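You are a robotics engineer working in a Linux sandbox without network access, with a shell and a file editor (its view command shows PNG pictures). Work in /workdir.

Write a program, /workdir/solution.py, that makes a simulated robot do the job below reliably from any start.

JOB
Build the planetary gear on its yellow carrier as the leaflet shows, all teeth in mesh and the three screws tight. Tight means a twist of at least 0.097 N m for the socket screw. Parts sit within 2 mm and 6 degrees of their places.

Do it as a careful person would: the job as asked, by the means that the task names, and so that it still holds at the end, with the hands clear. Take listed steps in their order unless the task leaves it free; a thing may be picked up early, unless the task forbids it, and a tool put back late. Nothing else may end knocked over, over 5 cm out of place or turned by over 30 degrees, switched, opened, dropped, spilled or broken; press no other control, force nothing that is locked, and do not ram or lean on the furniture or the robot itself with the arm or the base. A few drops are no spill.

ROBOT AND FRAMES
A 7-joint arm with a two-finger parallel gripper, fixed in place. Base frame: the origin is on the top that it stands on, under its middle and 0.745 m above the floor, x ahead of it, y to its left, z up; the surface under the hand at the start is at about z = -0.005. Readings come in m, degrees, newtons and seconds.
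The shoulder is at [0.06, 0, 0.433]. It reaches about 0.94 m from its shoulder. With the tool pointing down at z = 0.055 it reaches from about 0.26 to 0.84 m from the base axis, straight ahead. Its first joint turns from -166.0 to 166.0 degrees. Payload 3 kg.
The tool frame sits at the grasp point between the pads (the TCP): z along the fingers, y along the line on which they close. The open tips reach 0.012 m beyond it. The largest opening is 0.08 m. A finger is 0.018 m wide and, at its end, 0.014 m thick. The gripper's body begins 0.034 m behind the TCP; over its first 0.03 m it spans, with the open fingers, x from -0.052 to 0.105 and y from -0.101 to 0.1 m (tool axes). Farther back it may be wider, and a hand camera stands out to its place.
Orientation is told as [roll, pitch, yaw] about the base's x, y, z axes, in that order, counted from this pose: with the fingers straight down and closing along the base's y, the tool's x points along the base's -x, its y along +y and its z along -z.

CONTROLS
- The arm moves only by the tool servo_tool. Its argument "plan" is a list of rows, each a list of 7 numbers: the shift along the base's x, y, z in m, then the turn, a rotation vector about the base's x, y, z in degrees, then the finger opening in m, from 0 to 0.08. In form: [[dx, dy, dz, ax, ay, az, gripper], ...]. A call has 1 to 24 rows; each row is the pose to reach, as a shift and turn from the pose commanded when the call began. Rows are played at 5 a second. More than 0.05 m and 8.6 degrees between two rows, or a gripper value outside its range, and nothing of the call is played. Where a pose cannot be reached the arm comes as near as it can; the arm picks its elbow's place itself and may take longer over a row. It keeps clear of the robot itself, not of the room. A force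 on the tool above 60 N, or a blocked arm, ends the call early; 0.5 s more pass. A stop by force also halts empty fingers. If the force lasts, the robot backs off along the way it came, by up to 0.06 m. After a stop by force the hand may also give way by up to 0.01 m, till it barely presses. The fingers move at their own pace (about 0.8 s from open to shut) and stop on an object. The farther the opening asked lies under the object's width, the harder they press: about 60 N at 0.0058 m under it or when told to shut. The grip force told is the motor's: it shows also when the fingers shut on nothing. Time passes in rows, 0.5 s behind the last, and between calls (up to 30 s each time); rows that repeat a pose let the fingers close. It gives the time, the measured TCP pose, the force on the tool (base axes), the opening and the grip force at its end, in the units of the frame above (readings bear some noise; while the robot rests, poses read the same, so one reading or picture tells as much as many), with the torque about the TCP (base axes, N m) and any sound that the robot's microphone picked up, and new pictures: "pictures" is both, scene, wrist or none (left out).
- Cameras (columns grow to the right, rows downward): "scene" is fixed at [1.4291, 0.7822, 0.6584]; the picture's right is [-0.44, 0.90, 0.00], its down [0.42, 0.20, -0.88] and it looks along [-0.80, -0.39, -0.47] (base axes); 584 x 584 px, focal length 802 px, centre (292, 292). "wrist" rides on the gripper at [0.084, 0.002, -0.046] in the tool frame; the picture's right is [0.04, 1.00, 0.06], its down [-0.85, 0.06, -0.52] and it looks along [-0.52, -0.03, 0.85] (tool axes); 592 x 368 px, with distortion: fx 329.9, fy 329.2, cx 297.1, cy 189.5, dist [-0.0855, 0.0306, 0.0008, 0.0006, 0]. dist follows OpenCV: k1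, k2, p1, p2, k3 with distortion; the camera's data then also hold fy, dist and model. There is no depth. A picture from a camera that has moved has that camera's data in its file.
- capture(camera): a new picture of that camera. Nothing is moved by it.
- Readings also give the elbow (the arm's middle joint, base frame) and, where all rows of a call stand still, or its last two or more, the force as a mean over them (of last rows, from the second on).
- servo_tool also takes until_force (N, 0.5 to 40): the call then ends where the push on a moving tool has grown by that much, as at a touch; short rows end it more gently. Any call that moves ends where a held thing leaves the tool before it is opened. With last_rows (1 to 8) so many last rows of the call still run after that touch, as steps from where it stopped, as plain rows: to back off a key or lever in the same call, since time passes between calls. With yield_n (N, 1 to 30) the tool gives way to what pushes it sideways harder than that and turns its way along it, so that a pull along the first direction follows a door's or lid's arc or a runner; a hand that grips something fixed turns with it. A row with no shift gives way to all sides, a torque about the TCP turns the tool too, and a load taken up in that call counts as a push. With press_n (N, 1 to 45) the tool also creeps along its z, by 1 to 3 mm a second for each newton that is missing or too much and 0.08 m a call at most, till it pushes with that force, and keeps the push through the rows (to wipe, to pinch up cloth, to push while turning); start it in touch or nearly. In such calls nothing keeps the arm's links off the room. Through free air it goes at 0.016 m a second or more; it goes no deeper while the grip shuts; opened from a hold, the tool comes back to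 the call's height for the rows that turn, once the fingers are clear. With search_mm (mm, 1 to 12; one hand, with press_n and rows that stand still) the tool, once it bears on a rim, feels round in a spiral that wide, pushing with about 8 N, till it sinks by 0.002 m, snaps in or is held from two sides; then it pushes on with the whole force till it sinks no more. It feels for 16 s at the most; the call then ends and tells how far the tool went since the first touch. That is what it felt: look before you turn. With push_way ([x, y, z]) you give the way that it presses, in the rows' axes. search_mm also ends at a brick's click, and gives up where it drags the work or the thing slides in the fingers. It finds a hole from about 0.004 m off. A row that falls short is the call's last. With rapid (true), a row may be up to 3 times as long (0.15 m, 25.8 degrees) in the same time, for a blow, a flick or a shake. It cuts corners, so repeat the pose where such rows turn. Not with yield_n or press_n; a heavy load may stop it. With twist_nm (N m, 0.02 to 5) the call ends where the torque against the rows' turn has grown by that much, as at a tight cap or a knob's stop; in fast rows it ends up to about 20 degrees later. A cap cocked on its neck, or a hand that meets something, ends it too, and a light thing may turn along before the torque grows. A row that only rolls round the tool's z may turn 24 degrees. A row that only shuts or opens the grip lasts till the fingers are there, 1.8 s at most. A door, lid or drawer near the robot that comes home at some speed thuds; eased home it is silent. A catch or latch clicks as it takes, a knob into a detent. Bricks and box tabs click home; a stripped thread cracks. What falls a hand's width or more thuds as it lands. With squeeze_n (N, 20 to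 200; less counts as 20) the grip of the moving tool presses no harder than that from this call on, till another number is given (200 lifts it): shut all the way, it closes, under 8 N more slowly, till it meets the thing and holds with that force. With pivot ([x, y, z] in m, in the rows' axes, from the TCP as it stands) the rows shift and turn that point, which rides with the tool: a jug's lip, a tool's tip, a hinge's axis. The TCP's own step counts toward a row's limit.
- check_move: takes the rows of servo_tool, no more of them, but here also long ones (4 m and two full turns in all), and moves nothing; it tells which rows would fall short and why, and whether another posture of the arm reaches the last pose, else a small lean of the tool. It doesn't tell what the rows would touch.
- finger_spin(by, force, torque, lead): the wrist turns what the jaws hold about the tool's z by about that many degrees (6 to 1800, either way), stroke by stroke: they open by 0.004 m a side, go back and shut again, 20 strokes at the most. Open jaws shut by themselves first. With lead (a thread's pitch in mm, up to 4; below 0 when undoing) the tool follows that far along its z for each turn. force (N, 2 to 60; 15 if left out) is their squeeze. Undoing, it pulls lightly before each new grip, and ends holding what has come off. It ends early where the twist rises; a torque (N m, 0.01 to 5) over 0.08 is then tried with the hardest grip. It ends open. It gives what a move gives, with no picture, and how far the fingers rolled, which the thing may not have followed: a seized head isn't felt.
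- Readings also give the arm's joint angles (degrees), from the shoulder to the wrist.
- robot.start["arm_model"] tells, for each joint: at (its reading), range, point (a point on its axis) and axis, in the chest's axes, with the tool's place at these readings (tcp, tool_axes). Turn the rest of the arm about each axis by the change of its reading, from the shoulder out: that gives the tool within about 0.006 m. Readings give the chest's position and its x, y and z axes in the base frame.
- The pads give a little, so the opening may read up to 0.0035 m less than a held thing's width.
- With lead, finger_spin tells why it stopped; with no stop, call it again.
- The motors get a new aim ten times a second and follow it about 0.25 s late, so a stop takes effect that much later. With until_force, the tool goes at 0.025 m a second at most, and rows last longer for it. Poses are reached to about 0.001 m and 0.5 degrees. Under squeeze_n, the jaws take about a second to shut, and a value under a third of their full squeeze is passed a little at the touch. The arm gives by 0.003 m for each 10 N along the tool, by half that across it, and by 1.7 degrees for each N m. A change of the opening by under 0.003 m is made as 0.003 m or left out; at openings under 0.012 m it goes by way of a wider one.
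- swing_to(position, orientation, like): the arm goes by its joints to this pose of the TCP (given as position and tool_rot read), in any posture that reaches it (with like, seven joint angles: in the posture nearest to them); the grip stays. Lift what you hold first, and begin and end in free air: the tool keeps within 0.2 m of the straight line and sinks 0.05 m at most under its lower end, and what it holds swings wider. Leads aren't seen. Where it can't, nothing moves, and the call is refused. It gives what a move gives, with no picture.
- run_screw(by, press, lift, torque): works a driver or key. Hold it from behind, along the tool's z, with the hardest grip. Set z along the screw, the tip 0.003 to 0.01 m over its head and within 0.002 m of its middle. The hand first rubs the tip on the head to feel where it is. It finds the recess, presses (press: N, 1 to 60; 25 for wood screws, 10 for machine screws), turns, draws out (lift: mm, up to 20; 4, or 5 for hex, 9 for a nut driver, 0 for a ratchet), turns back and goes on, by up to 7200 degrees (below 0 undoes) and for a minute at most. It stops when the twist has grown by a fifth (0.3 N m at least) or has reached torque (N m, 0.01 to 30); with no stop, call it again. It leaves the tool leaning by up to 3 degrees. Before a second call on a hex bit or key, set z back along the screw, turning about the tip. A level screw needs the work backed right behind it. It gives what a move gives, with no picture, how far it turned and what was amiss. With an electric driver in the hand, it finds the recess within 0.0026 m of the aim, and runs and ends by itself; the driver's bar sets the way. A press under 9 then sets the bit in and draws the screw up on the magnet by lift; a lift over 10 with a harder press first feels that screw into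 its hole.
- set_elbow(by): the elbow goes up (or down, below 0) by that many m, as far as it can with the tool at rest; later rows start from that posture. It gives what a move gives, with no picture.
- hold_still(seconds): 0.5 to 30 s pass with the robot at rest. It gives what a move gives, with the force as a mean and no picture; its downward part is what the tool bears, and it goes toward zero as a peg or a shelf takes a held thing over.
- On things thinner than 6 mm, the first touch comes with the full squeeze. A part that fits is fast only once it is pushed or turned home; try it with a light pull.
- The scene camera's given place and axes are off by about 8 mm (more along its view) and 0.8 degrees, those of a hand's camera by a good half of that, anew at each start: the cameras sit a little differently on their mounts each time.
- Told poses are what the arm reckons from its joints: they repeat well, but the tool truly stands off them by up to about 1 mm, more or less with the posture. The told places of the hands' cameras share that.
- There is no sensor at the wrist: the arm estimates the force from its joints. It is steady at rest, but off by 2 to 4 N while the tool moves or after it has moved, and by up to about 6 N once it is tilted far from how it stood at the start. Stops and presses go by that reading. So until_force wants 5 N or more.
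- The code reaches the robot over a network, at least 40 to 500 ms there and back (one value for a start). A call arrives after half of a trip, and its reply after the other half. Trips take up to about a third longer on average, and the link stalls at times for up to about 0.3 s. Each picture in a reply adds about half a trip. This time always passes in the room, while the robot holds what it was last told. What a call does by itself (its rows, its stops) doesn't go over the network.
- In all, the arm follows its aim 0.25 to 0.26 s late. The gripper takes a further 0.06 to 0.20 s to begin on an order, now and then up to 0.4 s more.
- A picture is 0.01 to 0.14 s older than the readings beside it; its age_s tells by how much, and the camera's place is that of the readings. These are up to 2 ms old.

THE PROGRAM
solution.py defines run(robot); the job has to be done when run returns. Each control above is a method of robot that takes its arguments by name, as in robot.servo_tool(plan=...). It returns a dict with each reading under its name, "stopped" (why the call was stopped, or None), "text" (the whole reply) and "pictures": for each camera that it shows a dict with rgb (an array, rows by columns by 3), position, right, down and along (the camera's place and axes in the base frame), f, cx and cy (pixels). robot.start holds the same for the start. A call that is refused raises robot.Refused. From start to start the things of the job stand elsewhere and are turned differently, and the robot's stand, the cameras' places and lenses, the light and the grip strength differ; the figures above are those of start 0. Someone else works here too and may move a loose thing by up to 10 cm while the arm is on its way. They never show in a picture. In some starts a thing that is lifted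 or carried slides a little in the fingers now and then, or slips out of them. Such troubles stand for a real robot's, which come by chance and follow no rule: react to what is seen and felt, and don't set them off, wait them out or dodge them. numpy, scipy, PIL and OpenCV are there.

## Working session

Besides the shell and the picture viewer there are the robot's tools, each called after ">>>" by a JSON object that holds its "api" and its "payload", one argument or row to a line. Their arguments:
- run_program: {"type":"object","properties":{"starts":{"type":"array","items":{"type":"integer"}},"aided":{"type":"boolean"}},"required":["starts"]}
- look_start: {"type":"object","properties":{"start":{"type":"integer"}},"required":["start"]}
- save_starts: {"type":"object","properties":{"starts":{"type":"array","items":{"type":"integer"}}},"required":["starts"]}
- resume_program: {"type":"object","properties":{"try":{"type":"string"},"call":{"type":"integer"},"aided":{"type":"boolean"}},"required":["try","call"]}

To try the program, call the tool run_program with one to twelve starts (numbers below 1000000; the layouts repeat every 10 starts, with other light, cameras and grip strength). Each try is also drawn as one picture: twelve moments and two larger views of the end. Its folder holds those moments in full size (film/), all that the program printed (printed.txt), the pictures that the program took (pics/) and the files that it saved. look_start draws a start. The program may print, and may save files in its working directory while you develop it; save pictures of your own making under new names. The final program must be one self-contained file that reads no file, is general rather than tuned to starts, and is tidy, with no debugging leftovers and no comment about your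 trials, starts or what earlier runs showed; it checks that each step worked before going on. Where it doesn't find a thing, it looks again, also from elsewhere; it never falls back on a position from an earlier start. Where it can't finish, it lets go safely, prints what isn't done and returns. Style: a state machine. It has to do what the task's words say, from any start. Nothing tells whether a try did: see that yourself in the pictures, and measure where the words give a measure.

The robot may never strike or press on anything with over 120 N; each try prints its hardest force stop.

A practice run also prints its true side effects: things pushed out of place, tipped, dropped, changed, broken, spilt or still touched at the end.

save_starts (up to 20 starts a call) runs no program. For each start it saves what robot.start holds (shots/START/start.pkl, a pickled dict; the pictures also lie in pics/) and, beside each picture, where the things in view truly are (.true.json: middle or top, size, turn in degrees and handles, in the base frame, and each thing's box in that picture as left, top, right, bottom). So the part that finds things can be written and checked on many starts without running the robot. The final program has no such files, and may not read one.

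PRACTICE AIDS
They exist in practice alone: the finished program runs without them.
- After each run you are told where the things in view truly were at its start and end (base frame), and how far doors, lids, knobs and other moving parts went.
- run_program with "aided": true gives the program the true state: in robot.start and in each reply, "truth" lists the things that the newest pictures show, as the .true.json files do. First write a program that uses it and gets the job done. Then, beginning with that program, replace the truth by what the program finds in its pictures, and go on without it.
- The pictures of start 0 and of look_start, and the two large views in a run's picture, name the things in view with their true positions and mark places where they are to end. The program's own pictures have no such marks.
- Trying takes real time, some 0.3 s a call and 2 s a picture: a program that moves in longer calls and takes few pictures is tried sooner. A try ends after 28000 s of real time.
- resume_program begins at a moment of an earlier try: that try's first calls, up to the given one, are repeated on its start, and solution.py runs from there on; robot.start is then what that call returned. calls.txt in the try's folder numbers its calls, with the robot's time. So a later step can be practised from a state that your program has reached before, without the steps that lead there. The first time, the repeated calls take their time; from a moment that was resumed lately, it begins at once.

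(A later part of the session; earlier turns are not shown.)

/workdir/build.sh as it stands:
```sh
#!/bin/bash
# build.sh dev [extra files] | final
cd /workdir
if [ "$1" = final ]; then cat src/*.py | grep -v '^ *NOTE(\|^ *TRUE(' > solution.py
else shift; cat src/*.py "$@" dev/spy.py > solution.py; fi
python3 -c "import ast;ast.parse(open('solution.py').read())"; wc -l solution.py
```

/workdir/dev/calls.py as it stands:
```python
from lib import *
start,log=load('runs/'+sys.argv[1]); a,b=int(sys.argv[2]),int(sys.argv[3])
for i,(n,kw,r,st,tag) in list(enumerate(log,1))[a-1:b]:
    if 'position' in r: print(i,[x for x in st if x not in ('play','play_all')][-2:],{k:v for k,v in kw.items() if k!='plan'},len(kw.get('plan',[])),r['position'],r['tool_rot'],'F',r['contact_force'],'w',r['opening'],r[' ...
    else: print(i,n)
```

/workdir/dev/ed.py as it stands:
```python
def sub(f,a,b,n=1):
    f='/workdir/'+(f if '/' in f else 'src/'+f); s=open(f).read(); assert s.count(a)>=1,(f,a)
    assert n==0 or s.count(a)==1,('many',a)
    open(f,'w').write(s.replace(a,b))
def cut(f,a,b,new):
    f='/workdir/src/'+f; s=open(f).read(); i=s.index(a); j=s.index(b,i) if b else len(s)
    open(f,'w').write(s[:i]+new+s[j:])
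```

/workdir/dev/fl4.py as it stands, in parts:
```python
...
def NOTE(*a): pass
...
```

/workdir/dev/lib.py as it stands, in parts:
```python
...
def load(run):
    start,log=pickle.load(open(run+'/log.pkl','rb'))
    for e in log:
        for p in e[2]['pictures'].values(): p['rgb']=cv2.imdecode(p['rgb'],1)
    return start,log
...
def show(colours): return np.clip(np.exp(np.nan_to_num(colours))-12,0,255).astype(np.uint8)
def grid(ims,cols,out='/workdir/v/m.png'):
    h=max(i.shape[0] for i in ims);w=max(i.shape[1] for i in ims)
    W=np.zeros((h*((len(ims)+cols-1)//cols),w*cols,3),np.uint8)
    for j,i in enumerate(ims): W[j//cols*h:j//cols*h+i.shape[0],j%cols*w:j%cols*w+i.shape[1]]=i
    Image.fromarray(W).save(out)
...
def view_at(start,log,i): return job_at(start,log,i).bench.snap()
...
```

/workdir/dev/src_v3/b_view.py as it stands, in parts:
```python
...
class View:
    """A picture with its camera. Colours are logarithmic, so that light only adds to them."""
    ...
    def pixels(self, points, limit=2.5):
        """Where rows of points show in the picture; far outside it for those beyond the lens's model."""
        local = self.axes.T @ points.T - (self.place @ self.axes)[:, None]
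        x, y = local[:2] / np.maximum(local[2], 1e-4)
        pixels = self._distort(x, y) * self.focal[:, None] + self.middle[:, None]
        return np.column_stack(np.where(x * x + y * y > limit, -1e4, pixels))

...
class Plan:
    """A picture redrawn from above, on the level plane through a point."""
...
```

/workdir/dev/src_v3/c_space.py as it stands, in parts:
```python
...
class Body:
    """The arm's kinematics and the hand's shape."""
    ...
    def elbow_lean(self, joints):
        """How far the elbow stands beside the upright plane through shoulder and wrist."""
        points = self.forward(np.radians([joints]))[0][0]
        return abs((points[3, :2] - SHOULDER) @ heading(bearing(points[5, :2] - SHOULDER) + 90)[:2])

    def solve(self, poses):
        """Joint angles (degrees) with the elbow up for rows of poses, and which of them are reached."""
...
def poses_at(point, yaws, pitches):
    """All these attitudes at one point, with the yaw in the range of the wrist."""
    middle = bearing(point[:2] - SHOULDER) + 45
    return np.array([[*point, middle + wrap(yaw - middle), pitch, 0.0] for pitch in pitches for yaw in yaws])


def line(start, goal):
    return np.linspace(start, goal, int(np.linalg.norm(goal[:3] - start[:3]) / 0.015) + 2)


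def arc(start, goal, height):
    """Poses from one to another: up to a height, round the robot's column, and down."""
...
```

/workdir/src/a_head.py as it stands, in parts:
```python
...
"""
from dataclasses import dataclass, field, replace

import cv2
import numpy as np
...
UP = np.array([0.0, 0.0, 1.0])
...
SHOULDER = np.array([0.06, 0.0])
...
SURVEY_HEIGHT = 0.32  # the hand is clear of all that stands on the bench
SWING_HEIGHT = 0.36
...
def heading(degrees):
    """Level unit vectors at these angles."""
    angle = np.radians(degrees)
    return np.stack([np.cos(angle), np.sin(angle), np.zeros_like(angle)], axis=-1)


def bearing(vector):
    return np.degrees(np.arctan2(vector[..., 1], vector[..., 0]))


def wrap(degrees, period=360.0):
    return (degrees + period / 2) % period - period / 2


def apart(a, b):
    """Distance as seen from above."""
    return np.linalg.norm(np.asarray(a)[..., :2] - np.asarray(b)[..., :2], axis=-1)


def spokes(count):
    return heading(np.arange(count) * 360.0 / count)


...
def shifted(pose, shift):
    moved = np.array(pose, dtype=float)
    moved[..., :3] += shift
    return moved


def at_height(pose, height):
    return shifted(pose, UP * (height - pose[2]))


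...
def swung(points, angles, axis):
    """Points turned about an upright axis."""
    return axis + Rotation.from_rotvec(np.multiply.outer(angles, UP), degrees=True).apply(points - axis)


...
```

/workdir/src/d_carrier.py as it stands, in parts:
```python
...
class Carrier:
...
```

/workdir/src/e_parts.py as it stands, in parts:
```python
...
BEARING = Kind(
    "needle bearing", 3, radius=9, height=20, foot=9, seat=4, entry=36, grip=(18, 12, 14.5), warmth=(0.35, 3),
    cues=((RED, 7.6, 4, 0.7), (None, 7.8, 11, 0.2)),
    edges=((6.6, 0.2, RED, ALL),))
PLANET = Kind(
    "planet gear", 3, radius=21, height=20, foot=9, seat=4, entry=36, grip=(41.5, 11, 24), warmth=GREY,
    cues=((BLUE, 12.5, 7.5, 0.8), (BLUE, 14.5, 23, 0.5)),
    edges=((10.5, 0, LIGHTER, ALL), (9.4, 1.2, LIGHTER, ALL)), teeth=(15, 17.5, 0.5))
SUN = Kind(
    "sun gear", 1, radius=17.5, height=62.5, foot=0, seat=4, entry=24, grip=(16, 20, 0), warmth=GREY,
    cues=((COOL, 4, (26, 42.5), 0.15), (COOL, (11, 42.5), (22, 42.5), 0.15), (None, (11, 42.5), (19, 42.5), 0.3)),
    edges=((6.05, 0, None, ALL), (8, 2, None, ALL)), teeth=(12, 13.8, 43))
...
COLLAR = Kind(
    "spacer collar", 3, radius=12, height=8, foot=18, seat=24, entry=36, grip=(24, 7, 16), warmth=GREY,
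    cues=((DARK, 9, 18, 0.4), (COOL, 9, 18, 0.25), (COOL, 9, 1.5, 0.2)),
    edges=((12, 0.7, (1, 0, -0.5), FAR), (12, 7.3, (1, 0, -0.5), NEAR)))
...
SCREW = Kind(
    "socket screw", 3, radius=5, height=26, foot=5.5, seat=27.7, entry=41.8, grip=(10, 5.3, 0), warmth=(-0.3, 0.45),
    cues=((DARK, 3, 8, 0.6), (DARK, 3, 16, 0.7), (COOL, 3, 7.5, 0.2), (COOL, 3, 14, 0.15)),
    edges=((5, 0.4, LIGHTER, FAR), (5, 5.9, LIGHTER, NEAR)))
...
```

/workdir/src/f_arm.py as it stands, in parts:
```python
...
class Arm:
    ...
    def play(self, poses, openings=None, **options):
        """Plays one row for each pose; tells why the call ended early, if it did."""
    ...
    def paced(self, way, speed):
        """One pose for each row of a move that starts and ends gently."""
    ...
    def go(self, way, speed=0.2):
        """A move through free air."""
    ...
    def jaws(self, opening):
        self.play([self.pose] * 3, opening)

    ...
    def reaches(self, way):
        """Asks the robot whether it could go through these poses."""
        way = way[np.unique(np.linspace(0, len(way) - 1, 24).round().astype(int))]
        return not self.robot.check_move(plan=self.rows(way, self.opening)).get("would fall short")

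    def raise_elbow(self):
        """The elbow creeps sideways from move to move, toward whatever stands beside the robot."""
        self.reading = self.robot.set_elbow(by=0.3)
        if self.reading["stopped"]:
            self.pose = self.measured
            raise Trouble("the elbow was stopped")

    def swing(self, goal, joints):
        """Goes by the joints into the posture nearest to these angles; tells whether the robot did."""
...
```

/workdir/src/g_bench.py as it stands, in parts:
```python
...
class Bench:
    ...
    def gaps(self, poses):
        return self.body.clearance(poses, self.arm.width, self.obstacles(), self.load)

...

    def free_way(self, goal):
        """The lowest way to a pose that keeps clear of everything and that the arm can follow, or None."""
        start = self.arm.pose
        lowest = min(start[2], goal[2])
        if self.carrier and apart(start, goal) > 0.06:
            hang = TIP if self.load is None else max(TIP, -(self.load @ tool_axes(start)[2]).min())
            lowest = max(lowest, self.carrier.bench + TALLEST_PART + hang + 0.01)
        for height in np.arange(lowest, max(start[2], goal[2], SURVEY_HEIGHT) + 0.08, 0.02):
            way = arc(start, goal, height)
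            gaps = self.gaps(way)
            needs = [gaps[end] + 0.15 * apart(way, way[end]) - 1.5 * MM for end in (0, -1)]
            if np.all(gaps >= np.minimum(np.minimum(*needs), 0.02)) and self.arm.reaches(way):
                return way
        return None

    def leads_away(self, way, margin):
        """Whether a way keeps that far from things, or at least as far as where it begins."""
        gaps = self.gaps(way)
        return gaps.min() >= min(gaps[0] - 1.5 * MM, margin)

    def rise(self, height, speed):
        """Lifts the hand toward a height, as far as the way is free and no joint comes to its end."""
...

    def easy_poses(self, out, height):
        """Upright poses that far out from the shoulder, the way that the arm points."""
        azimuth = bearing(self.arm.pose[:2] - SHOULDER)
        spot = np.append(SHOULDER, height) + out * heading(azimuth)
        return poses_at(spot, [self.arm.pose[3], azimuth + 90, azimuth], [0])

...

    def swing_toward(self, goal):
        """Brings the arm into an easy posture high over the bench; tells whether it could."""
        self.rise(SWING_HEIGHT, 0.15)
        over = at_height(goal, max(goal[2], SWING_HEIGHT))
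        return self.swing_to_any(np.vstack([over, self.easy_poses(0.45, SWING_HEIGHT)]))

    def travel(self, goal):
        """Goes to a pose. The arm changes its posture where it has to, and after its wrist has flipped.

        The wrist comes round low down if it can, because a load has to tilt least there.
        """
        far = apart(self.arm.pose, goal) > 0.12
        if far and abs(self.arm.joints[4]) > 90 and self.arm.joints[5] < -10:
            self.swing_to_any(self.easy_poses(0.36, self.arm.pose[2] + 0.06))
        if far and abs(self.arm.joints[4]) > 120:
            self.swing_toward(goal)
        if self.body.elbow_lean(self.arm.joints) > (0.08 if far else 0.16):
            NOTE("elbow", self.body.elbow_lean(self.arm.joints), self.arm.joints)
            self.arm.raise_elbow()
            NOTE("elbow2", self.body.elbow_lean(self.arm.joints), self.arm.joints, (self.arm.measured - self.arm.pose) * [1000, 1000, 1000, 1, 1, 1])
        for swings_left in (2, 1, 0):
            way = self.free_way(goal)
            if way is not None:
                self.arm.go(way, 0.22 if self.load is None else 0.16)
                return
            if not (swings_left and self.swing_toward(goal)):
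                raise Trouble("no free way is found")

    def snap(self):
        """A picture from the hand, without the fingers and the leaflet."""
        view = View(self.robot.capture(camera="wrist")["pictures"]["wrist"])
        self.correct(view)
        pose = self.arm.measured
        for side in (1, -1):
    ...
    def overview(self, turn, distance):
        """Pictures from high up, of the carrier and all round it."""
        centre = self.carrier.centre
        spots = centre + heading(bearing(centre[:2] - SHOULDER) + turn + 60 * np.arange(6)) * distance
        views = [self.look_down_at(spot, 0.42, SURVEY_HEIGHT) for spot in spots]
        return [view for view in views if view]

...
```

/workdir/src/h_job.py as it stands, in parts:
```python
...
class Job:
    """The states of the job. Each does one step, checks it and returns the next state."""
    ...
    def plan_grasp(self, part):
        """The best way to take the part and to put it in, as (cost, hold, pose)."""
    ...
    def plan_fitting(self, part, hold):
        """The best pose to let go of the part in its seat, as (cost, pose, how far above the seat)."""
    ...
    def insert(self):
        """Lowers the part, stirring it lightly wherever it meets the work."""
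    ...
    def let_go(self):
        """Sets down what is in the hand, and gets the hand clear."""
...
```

>>> {"api": "resume_program", "payload": {
  "try": "040_start84",
  "call": 603
}}

```text
start 84: the program ran to its end; ended at 938 s after 71 calls; force stops 0; side effects: us gear collar3 is still touched; picture: runs/047_start84/film.png
truly, at the start (base frame, m): thrust washer middle [0.434, 0.046, 0.015], turned -127.0 degrees; thrust washer middle [0.392, 0.08, 0.015], turned 46.0 degrees; thrust washer middle [0.351, 0.114, 0.015], turned 81.0 degrees; needle bearing middle [0.401, 0.018, 0.014], turned 70.0 degrees; needle bearing middle [0.364, 0.021, 0.014], turned 128.0 degrees; needle bearing middle [0.311, 0.086, 0.014], turned -155.0 degrees; planet gear middle [0.363, -0.037, 0.014], turned -116.0 degrees; planet gear middle [0.325, 0.003, 0.014], turned 134.0 degrees; planet gear middle [0.275, 0.022, 0.014], turned 133.0 degrees; spacer collar middle [0.321, -0.093, 0.017], turned -57.0 degrees; spacer collar middle [0.279, -0.059, 0.017], turned 51.0 degrees; spacer collar middle [0.237, -0.024, 0.017], turned 51.0 degrees; thrust button middle [0.297, 0.264, -0.001], turned 58.0 degrees; sun gear middle [0.374, 0.208, 0.025], turned 26.0 degrees; ring gear middle [0.715, 0.387, 0.007], turned 54.0 degrees; keeper plate middle [0.599, 0.468, 0.006], turned 68.0 degrees
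truly, at the end (base frame, m): planet gear middle [0.489, 0.318, 0.028], turned -144.0 degrees; planet gear middle [0.443, 0.346, 0.028], turned 145.0 degrees; planet gear middle [0.442, 0.292, 0.028], turned 142.0 degrees; spacer collar middle [0.49, 0.318, 0.041], turned -16.0 degrees; spacer collar middle [0.443, 0.347, 0.041], turned 13.0 degrees; spacer collar middle [0.249, -0.016, 0.095], turned 51.0 degrees; sun gear middle [0.459, 0.319, 0.047], turned 27.0 degrees; ring gear middle [0.457, 0.319, 0.026], turned 80.0 degrees; keeper plate middle [0.599, 0.468, 0.006], turned 68.0 degrees; socket screw middle [0.689, 0.551, 0.014], turned 42.0 degrees; socket screw middle [0.662, 0.568, 0.014], turned -137.0 degrees; socket screw middle [0.634, 0.585, 0.014], turned -171.0 degrees; gear parts board middle [0.336, 0.011, 0.006], turned 51.0 degrees; planet carrier middle [0.458, 0.319, 0.022], turned 28.0 degrees
[  33.5   29.9  -43.1  159.2 -121.1  -13.6 -102. ]
0 00000 00011 00110 00000 
0.05 00000 00011 00111 00110 
0.1 00000 00011 00011 00111 
216 0.28 -12 [ -36.   10. -188.] False
216 0.33 -12 [ -25.   14. -196.] False
216 0.33 0 [ -17.   -3. -207.] False
216 0.36 -12 [ -17.   25. -203.] False
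186 0.28 -12 [  -9.   11. -182.] False
186 0.28 0 [   0.  -10. -190.] False
186 0.33 -12 [  -6.   16. -184.] False
186 0.33 0 [   0.   -3. -190.] False
186 0.36 -12 [  -4.   27. -186.] False
186 0.36 0 [   0.    9. -190.] False
```

```bash
cd /workdir && python3 - <<'EOF'
import sys; sys.path.insert(0,'dev')
from ed import *
cut('g_bench.py','    def easy_poses(','        if self.body.elbow_lean(','''    def swing_toward(self, goal):
        """Brings the arm into an easy posture high over the bench; tells whether it could."""
        self.rise(SWING_HEIGHT, 0.15)
        azimuth = bearing(self.arm.pose[:2] - SHOULDER)
        outward = np.append(SHOULDER, SWING_HEIGHT) + 0.45 * heading(azimuth)
        poses = np.vstack([at_height(goal, max(goal[2], SWING_HEIGHT)),
                           poses_at(outward, [self.arm.pose[3], azimuth, azimuth + 90], [0])])
        for pose, joints, reached in zip(poses, *self.body.solve(poses)):
            way = self.body.poses(np.linspace(self.arm.joints, joints, 40))
            NOTE("swing", self.arm.joints, joints, reached, self.gaps(way)[0], self.gaps(way).min())
            if reached and self.leads_away(way, 0.02) and self.arm.swing(pose, joints):
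                return True
        return False

    def unbend_wrist(self):
        """Bends a wrist that is flipping over back through straight, which no swing does with a load."""
        start, joints = self.arm.pose, self.arm.joints
        joints[5] = 8
        goal = at_height(self.body.poses(joints[None])[0], start[2] + 0.02)
        goal[3] = start[3]
        way = line(start, goal)
        NOTE("unbend", self.arm.joints, goal, self.gaps(way).min())
        if self.leads_away(way, 0.012) and self.arm.reaches(way):
            self.arm.go(way, 0.12)

    def travel(self, goal):
        """Goes to a pose. The arm changes its posture where it has to, and after its wrist has flipped."""
        far = apart(self.arm.pose, goal) > 0.12
        if far and abs(self.arm.joints[4]) > 90 and self.arm.joints[5] < -10:
            self.unbend_wrist()
        elif far and abs(self.arm.joints[4]) > 120:
            self.swing_toward(goal)
''')
EOF
cat > dev/exp3.py <<'EOF'

def _flip(self):
    import pickle
    b, arm, robot = self.bench, self.arm, self.robot
    b.rise(0.36, 0.15)
    for d, i, start, s, r in pickle.load(open('/workdir/dev/flips.pkl', 'rb')):
        flipped = np.array(r['joint angles'])
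        if flipped[5] > -15: continue
        pose = self.body.poses(flipped[None])[0]; az = bearing(pose[:2] - SHOULDER); d_az = -10 - az
        flipped[0] += d_az; pose = self.body.poses(flipped[None])[0]; pose[3] = 35 + wrap(pose[3] - 35)
        c = swung(np.array(s['carrier'][0]), d_az, np.append(SHOULDER, 0))
        b.travel(np.array([0.4, -0.05, 0.3, min(pose[3], 190), -5, 0]))
        ok = arm.swing(pose, flipped); j0 = arm.joints[4:6]
        goal = np.array([*c[:2], 0.17, pose[3] + 10, -12, 0])
        before = arm.reaches(arc(arm.pose, goal, 0.12))
        b.unbend_wrist(); j1 = arm.joints[4:6]
        if self.body.elbow_lean(arm.joints) > 0.08: arm.raise_elbow()
        print(d, ok, j0, before, j1, arm.joints[4:6], arm.reaches(arc(arm.pose, goal, 0.12)))
    self.undone = lambda: []
Job.find_carrier = _flip
EOF
./build.sh dev dev/exp3.py
```

```text
1864 solution.py
```

>>> {"api": "run_program", "payload": {
  "starts": [84],
  "aided": true
}}

```text
start 84: the program ran to its end; ended at 49 s after 92 calls; force stops 0; side effects: none; picture: runs/048_start84/film.png
truly, at the start (base frame, m): thrust washer middle [0.434, 0.046, 0.015], turned -127.0 degrees; thrust washer middle [0.392, 0.08, 0.015], turned 46.0 degrees; thrust washer middle [0.351, 0.114, 0.015], turned 81.0 degrees; needle bearing middle [0.401, 0.018, 0.014], turned 70.0 degrees; needle bearing middle [0.364, 0.021, 0.014], turned 128.0 degrees; needle bearing middle [0.311, 0.086, 0.014], turned -155.0 degrees; planet gear middle [0.363, -0.037, 0.014], turned -116.0 degrees; planet gear middle [0.325, 0.003, 0.014], turned 134.0 degrees; planet gear middle [0.275, 0.022, 0.014], turned 133.0 degrees; spacer collar middle [0.321, -0.093, 0.017], turned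 -57.0 degrees; spacer collar middle [0.279, -0.059, 0.017], turned 51.0 degrees; spacer collar middle [0.237, -0.024, 0.017], turned 51.0 degrees; thrust button middle [0.297, 0.264, -0.001], turned 58.0 degrees; sun gear middle [0.374, 0.208, 0.025], turned 26.0 degrees; ring gear middle [0.715, 0.387, 0.007], turned 54.0 degrees; keeper plate middle [0.599, 0.468, 0.006], turned 68.0 degrees
truly, at the end (base frame, m): thrust washer middle [0.434, 0.046, 0.015], turned -127.0 degrees; thrust washer middle [0.392, 0.08, 0.015], turned 46.0 degrees; thrust washer middle [0.351, 0.114, 0.015], turned 81.0 degrees; needle bearing middle [0.401, 0.018, 0.014], turned 70.0 degrees; needle bearing middle [0.364, 0.021, 0.014], turned 128.0 degrees; needle bearing middle [0.311, 0.086, 0.014], turned -155.0 degrees; planet gear middle [0.363, -0.037, 0.014], turned -116.0 degrees; planet gear middle [0.325, 0.003, 0.014], turned 134.0 degrees; planet gear middle [0.275, 0.022, 0.014], turned 133.0 degrees; spacer collar middle [0.321, -0.093, 0.017], turned -57.0 degrees; spacer collar middle [0.279, -0.059, 0.017], turned 51.0 degrees; spacer collar middle [0.237, -0.024, 0.017], turned 51.0 degrees; thrust button middle [0.297, 0.264, -0.001], turned 58.0 degrees; sun gear middle [0.374, 0.208, 0.025], turned 26.0 degrees; ring gear middle [0.715, 0.387, 0.007], turned 54.0 degrees; keeper plate middle [0.599, 0.468, 0.006], turned 68.0 degrees
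runs/038_start70 True [-117.9  -23.8] False [-127.9  -11. ] [-127.9  -11. ] False
runs/040_start84 True [-107.4  -15.9] False [-114.7   -5.9] [-114.7   -5.9] False
Not done, because a move ended early (stopped in row 1: the arm was blocked (arm near the robot's body); the commanded pose is now the measured one): 1 x thrust button not fitted; 3 x thrust washer not fitted; 3 x needle bearing not fitted; 3 x planet gear not fitted; 1 x sun gear not fitted; 1 x ring gear not fitted; 3 x spacer collar not fitted; 1 x keeper plate not fitted; 3 x socket screw not tight
```

```bash
cd /workdir && python3 - <<'EOF'
import sys; sys.path.insert(0,'dev')
from ed import *
cut('g_bench.py','    def unbend_wrist(','        if self.body.elbow_lean(','''    def travel(self, goal):
        """Goes to a pose. The arm changes its posture where it has to, and after its wrist has flipped."""
        far = apart(self.arm.pose, goal) > 0.12
        if far and abs(self.arm.joints[4]) > 120:
            self.swing_toward(goal)
''')
EOF
cat > dev/fl5.py <<'EOF'
from lib import *
import glob
rows=[]
for d in sorted(glob.glob('runs/038_*')+glob.glob('runs/031_*')+glob.glob('runs/040_*')):
    start,log=pickle.load(open(d+'/log.pkl','rb')); b=Body({**start})
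    for i,(n,kw,r,st,tag) in enumerate(log,1):
        if 'joint angles' in r and 'grasp' in st and i<len(log) and 'carry' in log[i][3]:
            P=np.array([poses_at(np.array(x['position']),[x['tool_rot'][2]],[x['tool_rot'][1]])[0] for x in (log[i-3][2],r)])
            js,ok=b.solve(P); j=r['joint angles']
            if js[:,5].min()<-7 or (j[5]<-10 and abs(j[4])>90): rows.append((js[0,5],f"{d[-2:]} {i} p{P[0,4]:.0f} {js[0,4:6].round()} {js[1,4:6].round()} real {np.round(log[i-3][2]['joint angles'][4:6])} {np.round(j[4:6])}"+' BAD'*(j[5]<-10 and abs(j[4])>90)))
for _,t in sorted(rows)[:26]: print(t)
print(len(rows),[t for _,t in sorted(rows)[26:] if 'BAD' in t])
EOF
python3 dev/fl5.py
```

```text
54 294 p0 [ -0. -27.] [ -0. -14.] real [ -4. -26.] [ -6. -14.]
84 295 p-0 [  0. -26.] [  0. -14.] real [-11. -27.] [-13. -14.]
74 301 p0 [ -0. -26.] [ -0. -14.] real [-130.   10.] [-112.   -1.]
83 356 p-0 [  0. -26.] [  0. -14.] real [ 42. -32.] [ 52. -16.]
56 680 p-0 [  0. -26.] [  0. -13.] real [-14. -27.] [-17. -13.]
55 589 p-12 [-18. -26.] [-86.   2.] real [-122.   16.] [-90.   9.]
76 544 p0 [ -0. -25.] [ -0. -12.] real [ -0. -25.] [ -1. -12.]
86 524 p0 [ -0. -25.] [ -0. -13.] real [  9. -26.] [ 10. -13.]
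86 367 p-0 [  0. -25.] [  0. -12.] real [-31. -28.] [-38. -12.]
72 463 p0 [ -0. -25.] [ -0. -10.] real [119.  33.] [98. 23.]
82 404 p0 [  0. -25.] [ -0. -10.] real [-44. -31.] [-59. -10.]
74 586 p-12 [-20. -25.] [-83.   4.] real [-121.   14.] [-85.   8.]
76 191 p-0 [  0. -25.] [  0. -11.] real [-22. -25.] [-27. -11.]
56 264 p-0 [  0. -25.] [  0. -11.] real [-24. -26.] [-29. -11.]
52 402 p0 [ -0. -25.] [ -0. -10.] real [-44. -31.] [-58. -11.]
54 579 p-12 [-21. -25.] [-84.   3.] real [-123.   12.] [-87.   6.]
84 579 p-12 [-20. -25.] [-81.   5.] real [-127.    8.] [-106.  -17.] BAD
54 510 p0 [ -0. -24.] [  0. -11.] real [-48. -31.] [-65. -12.]
59 349 p-0 [  0. -24.] [ -0. -11.] real [  8. -24.] [ 10. -11.]
79 357 p-0 [  0. -24.] [ -0. -11.] real [ -6. -24.] [ -7. -11.]
84 511 p-0 [  0. -24.] [  0. -11.] real [  0. -24.] [ -0. -10.]
86 262 p6 [ -7. -24.] [ -8. -10.] real [  6. -24.] [  8. -10.]
74 517 p0 [ -0. -24.] [ -0. -11.] real [-127.    8.] [-102.   -6.]
59 384 p0 [  0. -24.] [ 0. -8.] real [ 28. -25.] [35. -8.]
89 381 p0 [  0. -24.] [ 0. -8.] real [123.  11.] [86.  1.]
89 346 p0 [ -0. -24.] [  0. -11.] real [ 42. -28.] [ 52. -12.]
266 ['70 622 p-6 [ 15. -23.] [53.  5.] real [-45. -27.] [-117.  -24.] BAD', '85 560 p-12 [ 19. -16.] [39.  3.] real [-65. -25.] [-113.  -25.] BAD', '86 154 p-12 [ 10. -12.] [13.  3.] real [-108.   -7.] [-118.  -27.] BAD']
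```

```bash
cd /workdir && python3 - <<'EOF'
import sys; sys.path.insert(0,'dev')
from ed import *
sub('g_bench.py','''    def free_way(self, goal):
        """The lowest way to a pose that keeps clear of everything and that the arm can follow, or None."""
        start = self.arm.pose
''','''    def free_way(self, goal):
        """The lowest way to a pose that keeps clear of everything and that the arm can follow, or None.

        A wrist that is about to flip over may come round if the tool leans first.
        """
        start, (roll, bend) = self.arm.pose, self.arm.joints[4:6]
        leans = [(0, 0)] + list(spokes(8)[:, :2] * (10 - bend)) * bool(abs(roll) > 90 and bend < -10)
''')
sub('g_bench.py','''        for height in np.arange(lowest, max(start[2], goal[2], SURVEY_HEIGHT) + 0.08, 0.02):
            way = arc(start, goal, height)
''','''        for height, lean in product(np.arange(lowest, max(start[2], goal[2], SURVEY_HEIGHT) + 0.08, 0.02), leans):
            leaning = np.linspace(start, start + (0, 0, 0, 0, *lean), 6 if any(lean) else 1)
            way = np.vstack([leaning[:-1], arc(leaning[-1], goal, height)])
''')
sub('a_head.py','from dataclasses import dataclass, field, replace\n','from dataclasses import dataclass, field, replace\nfrom itertools import product\n')
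EOF
cat > dev/exp3.py <<'EOF'

def _flip(self):
    import pickle
    b, arm, robot = self.bench, self.arm, self.robot
    b.rise(0.36, 0.15)
    for d, i, start, s, r in pickle.load(open('/workdir/dev/flips.pkl', 'rb')):
        flipped = np.array(r['joint angles'])
        if flipped[5] > -15: continue
        pose = self.body.poses(flipped[None])[0]; az = bearing(pose[:2] - SHOULDER); d_az = -10 - az
        flipped[0] += d_az; pose = self.body.poses(flipped[None])[0]; pose[3] = 35 + wrap(pose[3] - 35)
        c = swung(np.array(s['carrier'][0]), d_az, np.append(SHOULDER, 0))
        b.travel(np.array([0.4, -0.05, 0.3, min(pose[3], 190), -5, 0]))
        ok = arm.swing(pose, flipped); j0 = arm.joints[4:6]
        goal = np.array([*c[:2], 0.17, pose[3] + 10, -12, 0])
        b.carrier = Carrier(np.array([0.458, 0.319, 0.015]))
        way = b.free_way(goal)
        if way is not None: arm.go(way, 0.16)
        print(d, ok, j0, way is not None and way[5, 4:], arm.joints[4:6])
    self.undone = lambda: []
Job.find_carrier = _flip
EOF
./build.sh dev dev/exp3.py
```

```text
1857 solution.py
```

>>> {"api": "run_program", "payload": {
  "starts": [84],
  "aided": true
}}

```text
start 84: the program ran to its end; ended at 106 s after 434 calls; force stops 0; side effects: none; picture: runs/049_start84/film.png
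truly, at the start (base frame, m): thrust washer middle [0.434, 0.046, 0.015], turned -127.0 degrees; thrust washer middle [0.392, 0.08, 0.015], turned 46.0 degrees; thrust washer middle [0.351, 0.114, 0.015], turned 81.0 degrees; needle bearing middle [0.401, 0.018, 0.014], turned 70.0 degrees; needle bearing middle [0.364, 0.021, 0.014], turned 128.0 degrees; needle bearing middle [0.311, 0.086, 0.014], turned -155.0 degrees; planet gear middle [0.363, -0.037, 0.014], turned -116.0 degrees; planet gear middle [0.325, 0.003, 0.014], turned 134.0 degrees; planet gear middle [0.275, 0.022, 0.014], turned 133.0 degrees; spacer collar middle [0.321, -0.093, 0.017], turned -57.0 degrees; spacer collar middle [0.279, -0.059, 0.017], turned 51.0 degrees; spacer collar middle [0.237, -0.024, 0.017], turned 51.0 degrees; thrust button middle [0.297, 0.264, -0.001], turned 58.0 degrees; sun gear middle [0.374, 0.208, 0.025], turned 26.0 degrees; ring gear middle [0.715, 0.387, 0.007], turned 54.0 degrees; keeper plate middle [0.599, 0.468, 0.006], turned 68.0 degrees
truly, at the end (base frame, m): thrust washer middle [0.434, 0.046, 0.015], turned -127.0 degrees; thrust washer middle [0.392, 0.08, 0.015], turned 46.0 degrees; thrust washer middle [0.351, 0.114, 0.015], turned 81.0 degrees; needle bearing middle [0.401, 0.018, 0.014], turned 70.0 degrees; needle bearing middle [0.364, 0.021, 0.014], turned 128.0 degrees; needle bearing middle [0.311, 0.086, 0.014], turned -155.0 degrees; planet gear middle [0.363, -0.037, 0.014], turned -116.0 degrees; planet gear middle [0.325, 0.003, 0.014], turned 134.0 degrees; planet gear middle [0.275, 0.022, 0.014], turned 133.0 degrees; spacer collar middle [0.321, -0.093, 0.017], turned -57.0 degrees; spacer collar middle [0.279, -0.059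, 0.017], turned 51.0 degrees; spacer collar middle [0.237, -0.024, 0.017], turned 51.0 degrees; thrust button middle [0.297, 0.264, -0.001], turned 58.0 degrees; sun gear middle [0.374, 0.208, 0.025], turned 26.0 degrees; ring gear middle [0.715, 0.387, 0.007], turned 54.0 degrees; keeper plate middle [0.599, 0.468, 0.006], turned 68.0 degrees
runs/038_start70 True [-117.1  -24.2] [28.1887  0.1476] [ 1.8 33.1]
runs/040_start84 True [-106.9  -16.4] False [-106.9  -16.4]
runs/040_start85 True [-112.8  -25. ] False [-112.8  -25. ]
runs/040_start86 True [-117.2  -27.5] [25.3135  0.1107] [-26.5  43.4]
```

```bash
cd /workdir && python3 - <<'EOF'
import sys; sys.path.insert(0,'dev')
from ed import *
sub('g_bench.py','''        A wrist that is about to flip over may come round if the tool leans first.
        """
        start, (roll, bend) = self.arm.pose, self.arm.joints[4:6]
        leans = [(0, 0)] + list(spokes(8)[:, :2] * (10 - bend)) * bool(abs(roll) > 90 and bend < -10)
''','''        A wrist that is about to flip over may come round if the tool first goes outward and leans.
        """
        start, (roll, bend) = self.arm.pose, self.arm.joints[4:6]
        leads = [start[None]]
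        if abs(roll) > 90 and bend < -10:
            out = shifted(start, 0.08 * heading(bearing(start[:2] - SHOULDER)) + 0.01 * UP)
            leads += [line(start, out + (0, 0, 0, 0, *lean[:2])) for lean in spokes(8) * (10 - bend)]
''')
sub('g_bench.py','''        for height, lean in product(np.arange(lowest, max(start[2], goal[2], SURVEY_HEIGHT) + 0.08, 0.02), leans):
            leaning = np.linspace(start, start + (0, 0, 0, 0, *lean), 6 if any(lean) else 1)
            way = np.vstack([leaning[:-1], arc(leaning[-1], goal, height)])
''','''        for height, lead in product(np.arange(lowest, max(start[2], goal[2], SURVEY_HEIGHT) + 0.08, 0.02), leads):
            way = np.vstack([lead[:-1], arc(lead[-1], goal, height)])
''')
EOF
./build.sh dev dev/exp3.py
```

```text
1859 solution.py
```

>>> {"api": "run_program", "payload": {
  "starts": [84],
  "aided": true
}}

```text
start 84: the program ran to its end; ended at 53 s after 35 calls; force stops 0; side effects: none; picture: runs/050_start84/film.png
truly, at the start (base frame, m): thrust washer middle [0.434, 0.046, 0.015], turned -127.0 degrees; thrust washer middle [0.392, 0.08, 0.015], turned 46.0 degrees; thrust washer middle [0.351, 0.114, 0.015], turned 81.0 degrees; needle bearing middle [0.401, 0.018, 0.014], turned 70.0 degrees; needle bearing middle [0.364, 0.021, 0.014], turned 128.0 degrees; needle bearing middle [0.311, 0.086, 0.014], turned -155.0 degrees; planet gear middle [0.363, -0.037, 0.014], turned -116.0 degrees; planet gear middle [0.325, 0.003, 0.014], turned 134.0 degrees; planet gear middle [0.275, 0.022, 0.014], turned 133.0 degrees; spacer collar middle [0.321, -0.093, 0.017], turned -57.0 degrees; spacer collar middle [0.279, -0.059, 0.017], turned 51.0 degrees; spacer collar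 middle [0.237, -0.024, 0.017], turned 51.0 degrees; thrust button middle [0.297, 0.264, -0.001], turned 58.0 degrees; sun gear middle [0.374, 0.208, 0.025], turned 26.0 degrees; ring gear middle [0.715, 0.387, 0.007], turned 54.0 degrees; keeper plate middle [0.599, 0.468, 0.006], turned 68.0 degrees
truly, at the end (base frame, m): thrust washer middle [0.434, 0.046, 0.015], turned -127.0 degrees; thrust washer middle [0.392, 0.08, 0.015], turned 46.0 degrees; thrust washer middle [0.351, 0.114, 0.015], turned 81.0 degrees; needle bearing middle [0.401, 0.018, 0.014], turned 70.0 degrees; needle bearing middle [0.364, 0.021, 0.014], turned 128.0 degrees; needle bearing middle [0.311, 0.086, 0.014], turned -155.0 degrees; planet gear middle [0.363, -0.037, 0.014], turned -116.0 degrees; planet gear middle [0.325, 0.003, 0.014], turned 134.0 degrees; planet gear middle [0.275, 0.022, 0.014], turned 133.0 degrees; spacer collar middle [0.321, -0.093, 0.017], turned -57.0 degrees; spacer collar middle [0.279, -0.059, 0.017], turned 51.0 degrees; spacer collar middle [0.237, -0.024, 0.017], turned 51.0 degrees; thrust button middle [0.297, 0.264, -0.001], turned 58.0 degrees; sun gear middle [0.374, 0.208, 0.025], turned 26.0 degrees; ring gear middle [0.715, 0.387, 0.007], turned 54.0 degrees; keeper plate middle [0.599, 0.468, 0.006], turned 68.0 degrees
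runs/038_start70 True [-117.1  -24.2] [ -6.0113 -28.3524] [-42.9  43.2]
runs/040_start84 True [-107.7  -16.4] [9.8674 0.0596] [-34.2  47.8]
runs/040_start85 True [-114.  -25.] [17.2109  0.1407] [-30.3  38.5]
runs/040_start86 True [-117.8  -27.5] [19.0635  0.1107] [-25.5  43.5]
```

```bash
cd /workdir && python3 - <<'EOF'
import sys; sys.path.insert(0,'dev')
from ed import *
sub('g_bench.py',"if abs(roll) > 90 and bend < -10:","if abs(roll) > 90 and bend < 0:")
sub('g_bench.py',"if far and abs(self.arm.joints[4]) > 120:","if far and self.load is None and abs(self.arm.joints[4]) > 120:")
EOF
cat > dev/v81.py <<'EOF'
from lib import *
start,log=load('runs/040_start81'); p=np.array([0.316,-0.501,0.0]); ims=[]; c=[]
for i,e in enumerate(log,1):
    if 843<i<1030 and e[0]=='capture':
        v=View(e[2]['pictures']['wrist']); q=v.pixels(p[None])[0]
        if 40<q[0]<550 and 30<q[1]<300: c.append((round(np.linalg.norm(v.place-p),2),i))
c=[x for k,x in enumerate(sorted(c)) if k==0 or x[0]!=sorted(c)[k-1][0]]; print(c)
for _,i in c[:8]:
    v=view_at(start,log,i); ims.append(show(Plan(v,p,0.05,0.0004).colours))
grid(ims,4)
EOF
python3 dev/v81.py; python3 dev/calls.py 040_start81 840 843 | cut -c1-150
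```

```text
[(0.23, 946), (0.24, 943), (0.27, 956), (0.35, 850), (0.44, 892), (0.46, 895), (0.47, 853), (0.5, 868), (0.51, 874), (0.55, 889), (0.59, 859)]
840 ['grasp', 'go'] {} 6 [0.4928, -0.6902, 0.0588] [-0.1, 32.2, 180.0] F [-0.3, -1.1, -1.9] w 0.0084 40.8 
841 ['grasp', 'go'] {} 5 [0.46, -0.6894, 0.0987] [-0.1, 32.0, 179.9] F [-0.7, -0.8, -1.2] w 0.0084 40.3 
842 check_move
843 ['travel', 'go'] {} 20 [0.3137, -0.4927, 0.1243] [0.2, 31.9, -56.0] F [0.2, -0.1, -1.5] w 0.0 0.1 row 17: the h
```

View /workdir/v/m.png

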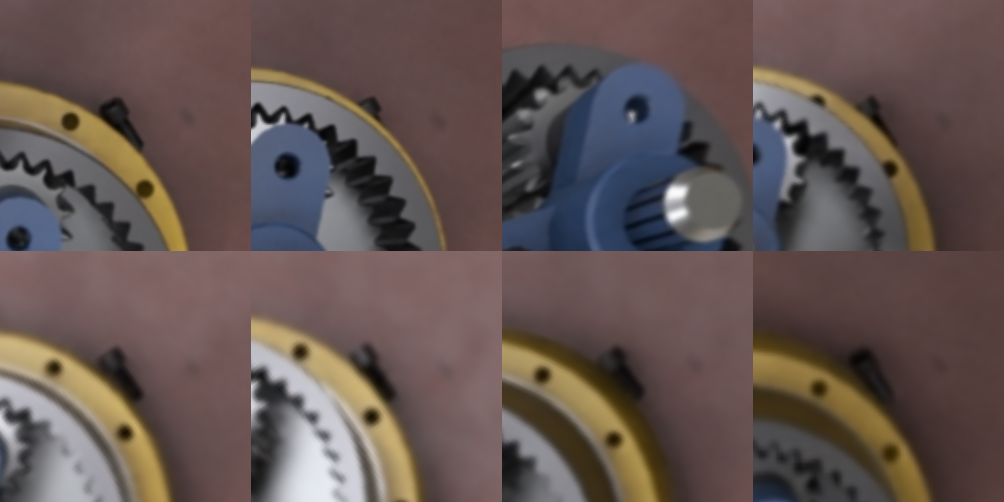

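```bash
cd /workdir && python3 -c "
import json
T=json.load(open('shots/1/pics/000_scene.true.json'))['things']
for n in ('socket screw','screw block','key block','gear parts board','hex key'):
    print(next((t for t in T if t['name']==n),None))
print({t['name'] for t in T})"; cat src/e_tleaf.py | sed -n 36,61p
cat > dev/exp4.py <<'EOF'

def _drops(self):
    import pickle
    b, arm = self.bench, self.arm
    rng = np.random.default_rng(int(abs(b.carrier.centre[0]) * 1e5))
    for kind, count in ((SCREW, 3), (BEARING, 3), (SUN, 1), (PLANET, 1), (COLLAR, 1)):
        for n in range(count):
            try:
                self.kind, self.number = kind, 0
                parts = [part for part in b.loose if part.kind is kind]
                cost, self.hold, self.pick, self.part = min([(*self.plan_grasp(p), p) for p in parts], key=lambda plan: plan[0])
                state = self.look_at_part
                while state != self.carry: state = state()
                at = 0
                if n or kind is not SCREW and kind is not BEARING:
                    goal = at_height(self.plan_fitting(self.part, self.hold)[1], b.carrier.bench + 0.14)
                    way = b.free_way(goal)
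                    if way is not None:
                        rows = arm.paced(way, 0.16)[:24]; at = rng.integers(0, max(1, len(rows) - 5))
                        arm.play(rows, np.where(np.arange(len(rows)) >= at, 0.06, 0))
                arm.jaws(0.08); b.load = None
                NOTE('dropped', kind.name, at, arm.measured)
            except Trouble as t:
                NOTE('TROUBLE', t); self.let_go()
    b.overview(30, 0.3); b.overview(0, 0.36); b.overview(15, 0.16)
    self.undone = lambda: []
Job.choose_part = _drops
EOF
./build.sh dev dev/exp4.py
```

```text
None
None
None
None
None
{'spacer collar', 'needle bearing', 'ring gear', 'thrust washer', 'keeper plate', 'sun gear', 'planet gear', 'thrust button'}
        score = np.concatenate([fitness(batch, margin) for batch in np.array_split(guesses, len(guesses) // 4000 + 1)])
        best = guesses[np.argsort(-score)[:8]]
        slid = [(*(best[0, :2] + heading(best[0, 2])[:2] * shift), best[0, 2], size)
                for shift in np.arange(-0.08, 0.08, 0.004) for size in np.arange(0.8, 1.3, 0.02)]
        guesses = np.vstack([*(best[:, None] + steps * margin), slid])
    if score.max() < 0.4:
        return None
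    across, upward = axes_of(best)[0]
    axes = np.column_stack([across, upward, np.cross(upward, across)])
    half = LEAFLET_SIZE * best[0, 3] / 2
    return Box(np.append(best[0, :2], carrier.bench) + axes @ (half * (0, 1, 1)), half + 4 * MM, axes)


def find_key(views, carrier, screws):
    """The shape of the key, which stands with its red handle at one end of the row of screws."""
    unit = carrier.scale * MM
    middle = np.append(np.mean(screws, axis=0)[:2], carrier.bench)
    row = bearing(np.linalg.svd(screws[:, :2] - middle[:2])[2][0])
    axes = np.column_stack([heading(row), heading(row + 90), UP])

    def redness(handle):
        bar = handle + np.linspace(-0.7, 0.7, 9)[:, None] * axes[:, 1] * KEY_HANDLE[1] * unit
        return np.nanmedian([view.colours(bar) @ (1, -1, 0) for view in views] + [np.zeros(9)])

    handle = max((middle + axes @ (side * KEY_OFFSET, 0, KEY_HEIGHT) * unit for side in (1, -1)), key=redness)
    return [Post(handle, 10 * unit), Box(handle, np.array(KEY_HANDLE) * unit + 3 * MM, axes)]
1866 solution.py
```

>>> {"api": "run_program", "payload": {
  "starts": [20,21,24,26],
  "aided": true
}}

```text
start 20: the program ran to its end; ended at 441 s after 292 calls; force stops 0; side effects: none; picture: runs/051_start20/film.png
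truly, at the start (base frame, m): thrust washer middle [0.55, 0.44, 0.015], turned 28.0 degrees; thrust washer middle [0.554, 0.387, 0.015], turned -168.0 degrees; thrust washer middle [0.56, 0.333, 0.015], turned 165.0 degrees; needle bearing middle [0.615, 0.455, 0.014], turned 150.0 degrees; needle bearing middle [0.617, 0.409, 0.014], turned 81.0 degrees; needle bearing middle [0.624, 0.326, 0.014], turned -177.0 degrees; planet gear middle [0.661, 0.454, 0.014], turned -62.0 degrees; planet gear middle [0.68, 0.4, 0.014], turned -21.0 degrees; planet gear middle [0.667, 0.338, 0.014], turned 127.0 degrees; spacer collar middle [0.736, 0.46, 0.017], turned -174.0 degrees; spacer collar middle [0.742, 0.406, 0.017], turned -89.0 degrees; spacer collar middle [0.747, 0.353, 0.017], turned 156.0 degrees; thrust button middle [0.577, 0.196, -0.001], turned -170.0 degrees; sun gear middle [0.663, 0.203, 0.028], turned 165.0 degrees; ring gear middle [0.216, 0.34, 0.008], turned -161.0 degrees; keeper plate middle [0.226, 0.187, 0.007], turned -178.0 degrees
truly, at the end (base frame, m): thrust washer middle [0.55, 0.44, 0.015], turned 28.0 degrees; thrust washer middle [0.554, 0.387, 0.015], turned -168.0 degrees; thrust washer middle [0.521, 0.321, 0.002], turned 56.0 degrees; needle bearing middle [0.496, 0.335, 0.006], turned -18.0 degrees; needle bearing middle [0.631, 0.24, 0.005], turned -65.0 degrees; needle bearing middle [0.624, 0.326, 0.014], turned -177.0 degrees; planet gear middle [0.653, 0.443, 0.014], turned -63.0 degrees; planet gear middle [0.68, 0.4, 0.014], turned -21.0 degrees; planet gear middle [0.667, 0.338, 0.014], turned 127.0 degrees; spacer collar middle [0.736, 0.46, 0.017], turned -174.0 degrees; spacer collar middle [0.742, 0.406, 0.017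], turned -89.0 degrees; spacer collar middle [0.536, 0.265, -0.001], turned 158.0 degrees; thrust button middle [0.577, 0.196, -0.001], turned -170.0 degrees; sun gear middle [0.561, 0.242, 0.028], turned 168.0 degrees; ring gear middle [0.216, 0.34, 0.008], turned -161.0 degrees; keeper plate middle [0.226, 0.187, 0.007], turned -178.0 degrees

start 21: the program ran to its end; ended at 376 s after 276 calls; force stops 0; side effects: none; picture: runs/051_start21/film.png
truly, at the start (base frame, m): thrust washer middle [0.051, -0.421, 0.017], turned 143.0 degrees; thrust washer middle [0.092, -0.377, 0.017], turned 112.0 degrees; thrust washer middle [0.134, -0.335, 0.017], turned -43.0 degrees; needle bearing middle [0.015, -0.362, 0.016], turned -164.0 degrees; needle bearing middle [0.036, -0.321, 0.016], turned 141.0 degrees; needle bearing middle [0.075, -0.297, 0.016], turned 110.0 degrees; planet gear middle [-0.025, -0.342, 0.016], turned -81.0 degrees; planet gear middle [0.003, -0.29, 0.016], turned 54.0 degrees; planet gear middle [0.052, -0.25, 0.016], turned -155.0 degrees; spacer collar middle [-0.085, -0.289, 0.019], turned -44.0 degrees; spacer collar middle [-0.043, -0.246, 0.019], turned -169.0 degrees; spacer collar middle [-0.001, -0.203, 0.019], turned -44.0 degrees; thrust button middle [0.242, -0.279, 0.0], turned -68.0 degrees; sun gear middle [0.153, -0.153, 0.028], turned 4.0 degrees; ring gear middle [0.378, -0.633, 0.008], turned -56.0 degrees; keeper plate middle [0.435, -0.439, 0.007], turned -46.0 degrees
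truly, at the end (base frame, m): thrust washer middle [0.051, -0.421, 0.017], turned 143.0 degrees; thrust washer middle [0.092, -0.378, 0.017], turned 107.0 degrees; thrust washer middle [0.135, -0.333, 0.017], turned -38.0 degrees; needle bearing middle [0.016, -0.363, 0.016], turned -164.0 degrees; needle bearing middle [0.057, -0.334, 0.016], turned 144.0 degrees; needle bearing middle [0.115, -0.425, 0.006], turned 76.0 degrees; planet gear middle [0.177, -0.375, 0.006], turned -153.0 degrees; planet gear middle [0.003, -0.29, 0.016], turned 54.0 degrees; planet gear middle [0.052, -0.25, 0.016], turned -155.0 degrees; spacer collar middle [-0.007, -0.359, 0.01], turned -44.0 degrees; spacer collar middle [-0.043, -0.246, 0.019], turned -169.0 degrees; spacer collar middle [-0.001, -0.203, 0.019], turned -44.0 degrees; thrust button middle [0.242, -0.279, 0.0], turned -68.0 degrees; sun gear middle [0.187, -0.251, 0.028], turned 6.0 degrees; ring gear middle [0.378, -0.633, 0.008], turned -56.0 degrees; keeper plate middle [0.435, -0.439, 0.007], turned -46.0 degrees

start 24: the program ran to its end; ended at 410 s after 300 calls; force stops 0; side effects: none; picture: runs/051_start24/film.png
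truly, at the start (base frame, m): thrust washer middle [0.434, 0.045, 0.015], turned -127.0 degrees; thrust washer middle [0.392, 0.08, 0.015], turned 46.0 degrees; thrust washer middle [0.351, 0.114, 0.015], turned 81.0 degrees; needle bearing middle [0.402, 0.018, 0.014], turned 70.0 degrees; needle bearing middle [0.364, 0.021, 0.014], turned 128.0 degrees; needle bearing middle [0.311, 0.086, 0.014], turned -155.0 degrees; planet gear middle [0.363, -0.037, 0.014], turned -116.0 degrees; planet gear middle [0.325, 0.002, 0.014], turned 134.0 degrees; planet gear middle [0.275, 0.022, 0.014], turned 133.0 degrees; spacer collar middle [0.321, -0.093, 0.017], turned -57.0 degrees; spacer collar middle [0.279, -0.059, 0.017], turned 51.0 degrees; spacer collar middle [0.237, -0.025, 0.017], turned 51.0 degrees; thrust button middle [0.298, 0.263, -0.001], turned 58.0 degrees; sun gear middle [0.374, 0.208, 0.025], turned 26.0 degrees; ring gear middle [0.715, 0.386, 0.007], turned 54.0 degrees; keeper plate middle [0.599, 0.468, 0.006], turned 68.0 degrees
truly, at the end (base frame, m): thrust washer middle [0.434, 0.045, 0.015], turned -113.0 degrees; thrust washer middle [0.392, 0.08, 0.015], turned 46.0 degrees; thrust washer middle [0.351, 0.114, 0.015], turned 81.0 degrees; needle bearing middle [0.402, 0.019, 0.014], turned 71.0 degrees; needle bearing middle [0.516, 0.136, 0.005], turned 129.0 degrees; needle bearing middle [0.326, 0.097, 0.014], turned -153.0 degrees; planet gear middle [0.49, 0.097, 0.005], turned -74.0 degrees; planet gear middle [0.325, 0.002, 0.014], turned 134.0 degrees; planet gear middle [0.275, 0.022, 0.014], turned 133.0 degrees; spacer collar middle [0.354, -0.073, 0.008], turned -54.0 degrees; spacer collar middle [0.279, -0.059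, 0.017], turned 51.0 degrees; spacer collar middle [0.237, -0.025, 0.017], turned 51.0 degrees; thrust button middle [0.298, 0.263, -0.001], turned 58.0 degrees; sun gear middle [0.395, 0.236, 0.025], turned 27.0 degrees; ring gear middle [0.715, 0.386, 0.007], turned 54.0 degrees; keeper plate middle [0.599, 0.468, 0.006], turned 68.0 degrees

start 26: the program ran to its end; ended at 435 s after 272 calls; force stops 0; side effects: none; picture: runs/051_start26/film.png
truly, at the start (base frame, m): thrust washer middle [0.411, -0.129, 0.014], turned -149.0 degrees; thrust washer middle [0.37, -0.082, 0.014], turned 47.0 degrees; thrust washer middle [0.329, -0.035, 0.014], turned -156.0 degrees; needle bearing middle [0.379, -0.173, 0.012], turned -171.0 degrees; needle bearing middle [0.335, -0.142, 0.012], turned -140.0 degrees; needle bearing middle [0.271, -0.057, 0.012], turned -137.0 degrees; planet gear middle [0.32, -0.218, 0.012], turned -59.0 degrees; planet gear middle [0.27, -0.163, 0.012], turned 165.0 degrees; planet gear middle [0.235, -0.108, 0.012], turned -11.0 degrees; spacer collar middle [0.272, -0.252, 0.016], turned 41.0 degrees; spacer collar middle [0.231, -0.204, 0.016], turned 80.0 degrees; spacer collar middle [0.19, -0.157, 0.016], turned 41.0 degrees; thrust button middle [0.283, 0.06, -0.002], turned 36.0 degrees; sun gear middle [0.428, -0.032, 0.023], turned 40.0 degrees; ring gear middle [0.722, 0.158, 0.005], turned 18.0 degrees; keeper plate middle [0.558, 0.316, 0.004], turned 45.0 degrees
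truly, at the end (base frame, m): thrust washer middle [0.411, -0.129, 0.014], turned -149.0 degrees; thrust washer middle [0.37, -0.082, 0.014], turned 47.0 degrees; thrust washer middle [0.329, -0.035, 0.014], turned -156.0 degrees; needle bearing middle [0.378, -0.173, 0.012], turned -170.0 degrees; needle bearing middle [0.375, -0.126, 0.012], turned -140.0 degrees; needle bearing middle [0.318, 0.08, 0.002], turned -118.0 degrees; planet gear middle [0.485, -0.094, 0.003], turned -61.0 degrees; planet gear middle [0.27, -0.163, 0.012], turned 165.0 degrees; planet gear middle [0.235, -0.108, 0.012], turned -11.0 degrees; spacer collar middle [0.427, -0.205, -0.002], turned -8.0 degrees; spacer collar middle [0.231, -0.204, 0.016], turned 80.0 degrees; spacer collar middle [0.19, -0.157, 0.016], turned 41.0 degrees; thrust button middle [0.283, 0.06, -0.002], turned 36.0 degrees; sun gear middle [0.463, 0.006, 0.023], turned 41.0 degrees; ring gear middle [0.722, 0.158, 0.005], turned 18.0 degrees; keeper plate middle [0.558, 0.316, 0.004], turned 45.0 degrees
```

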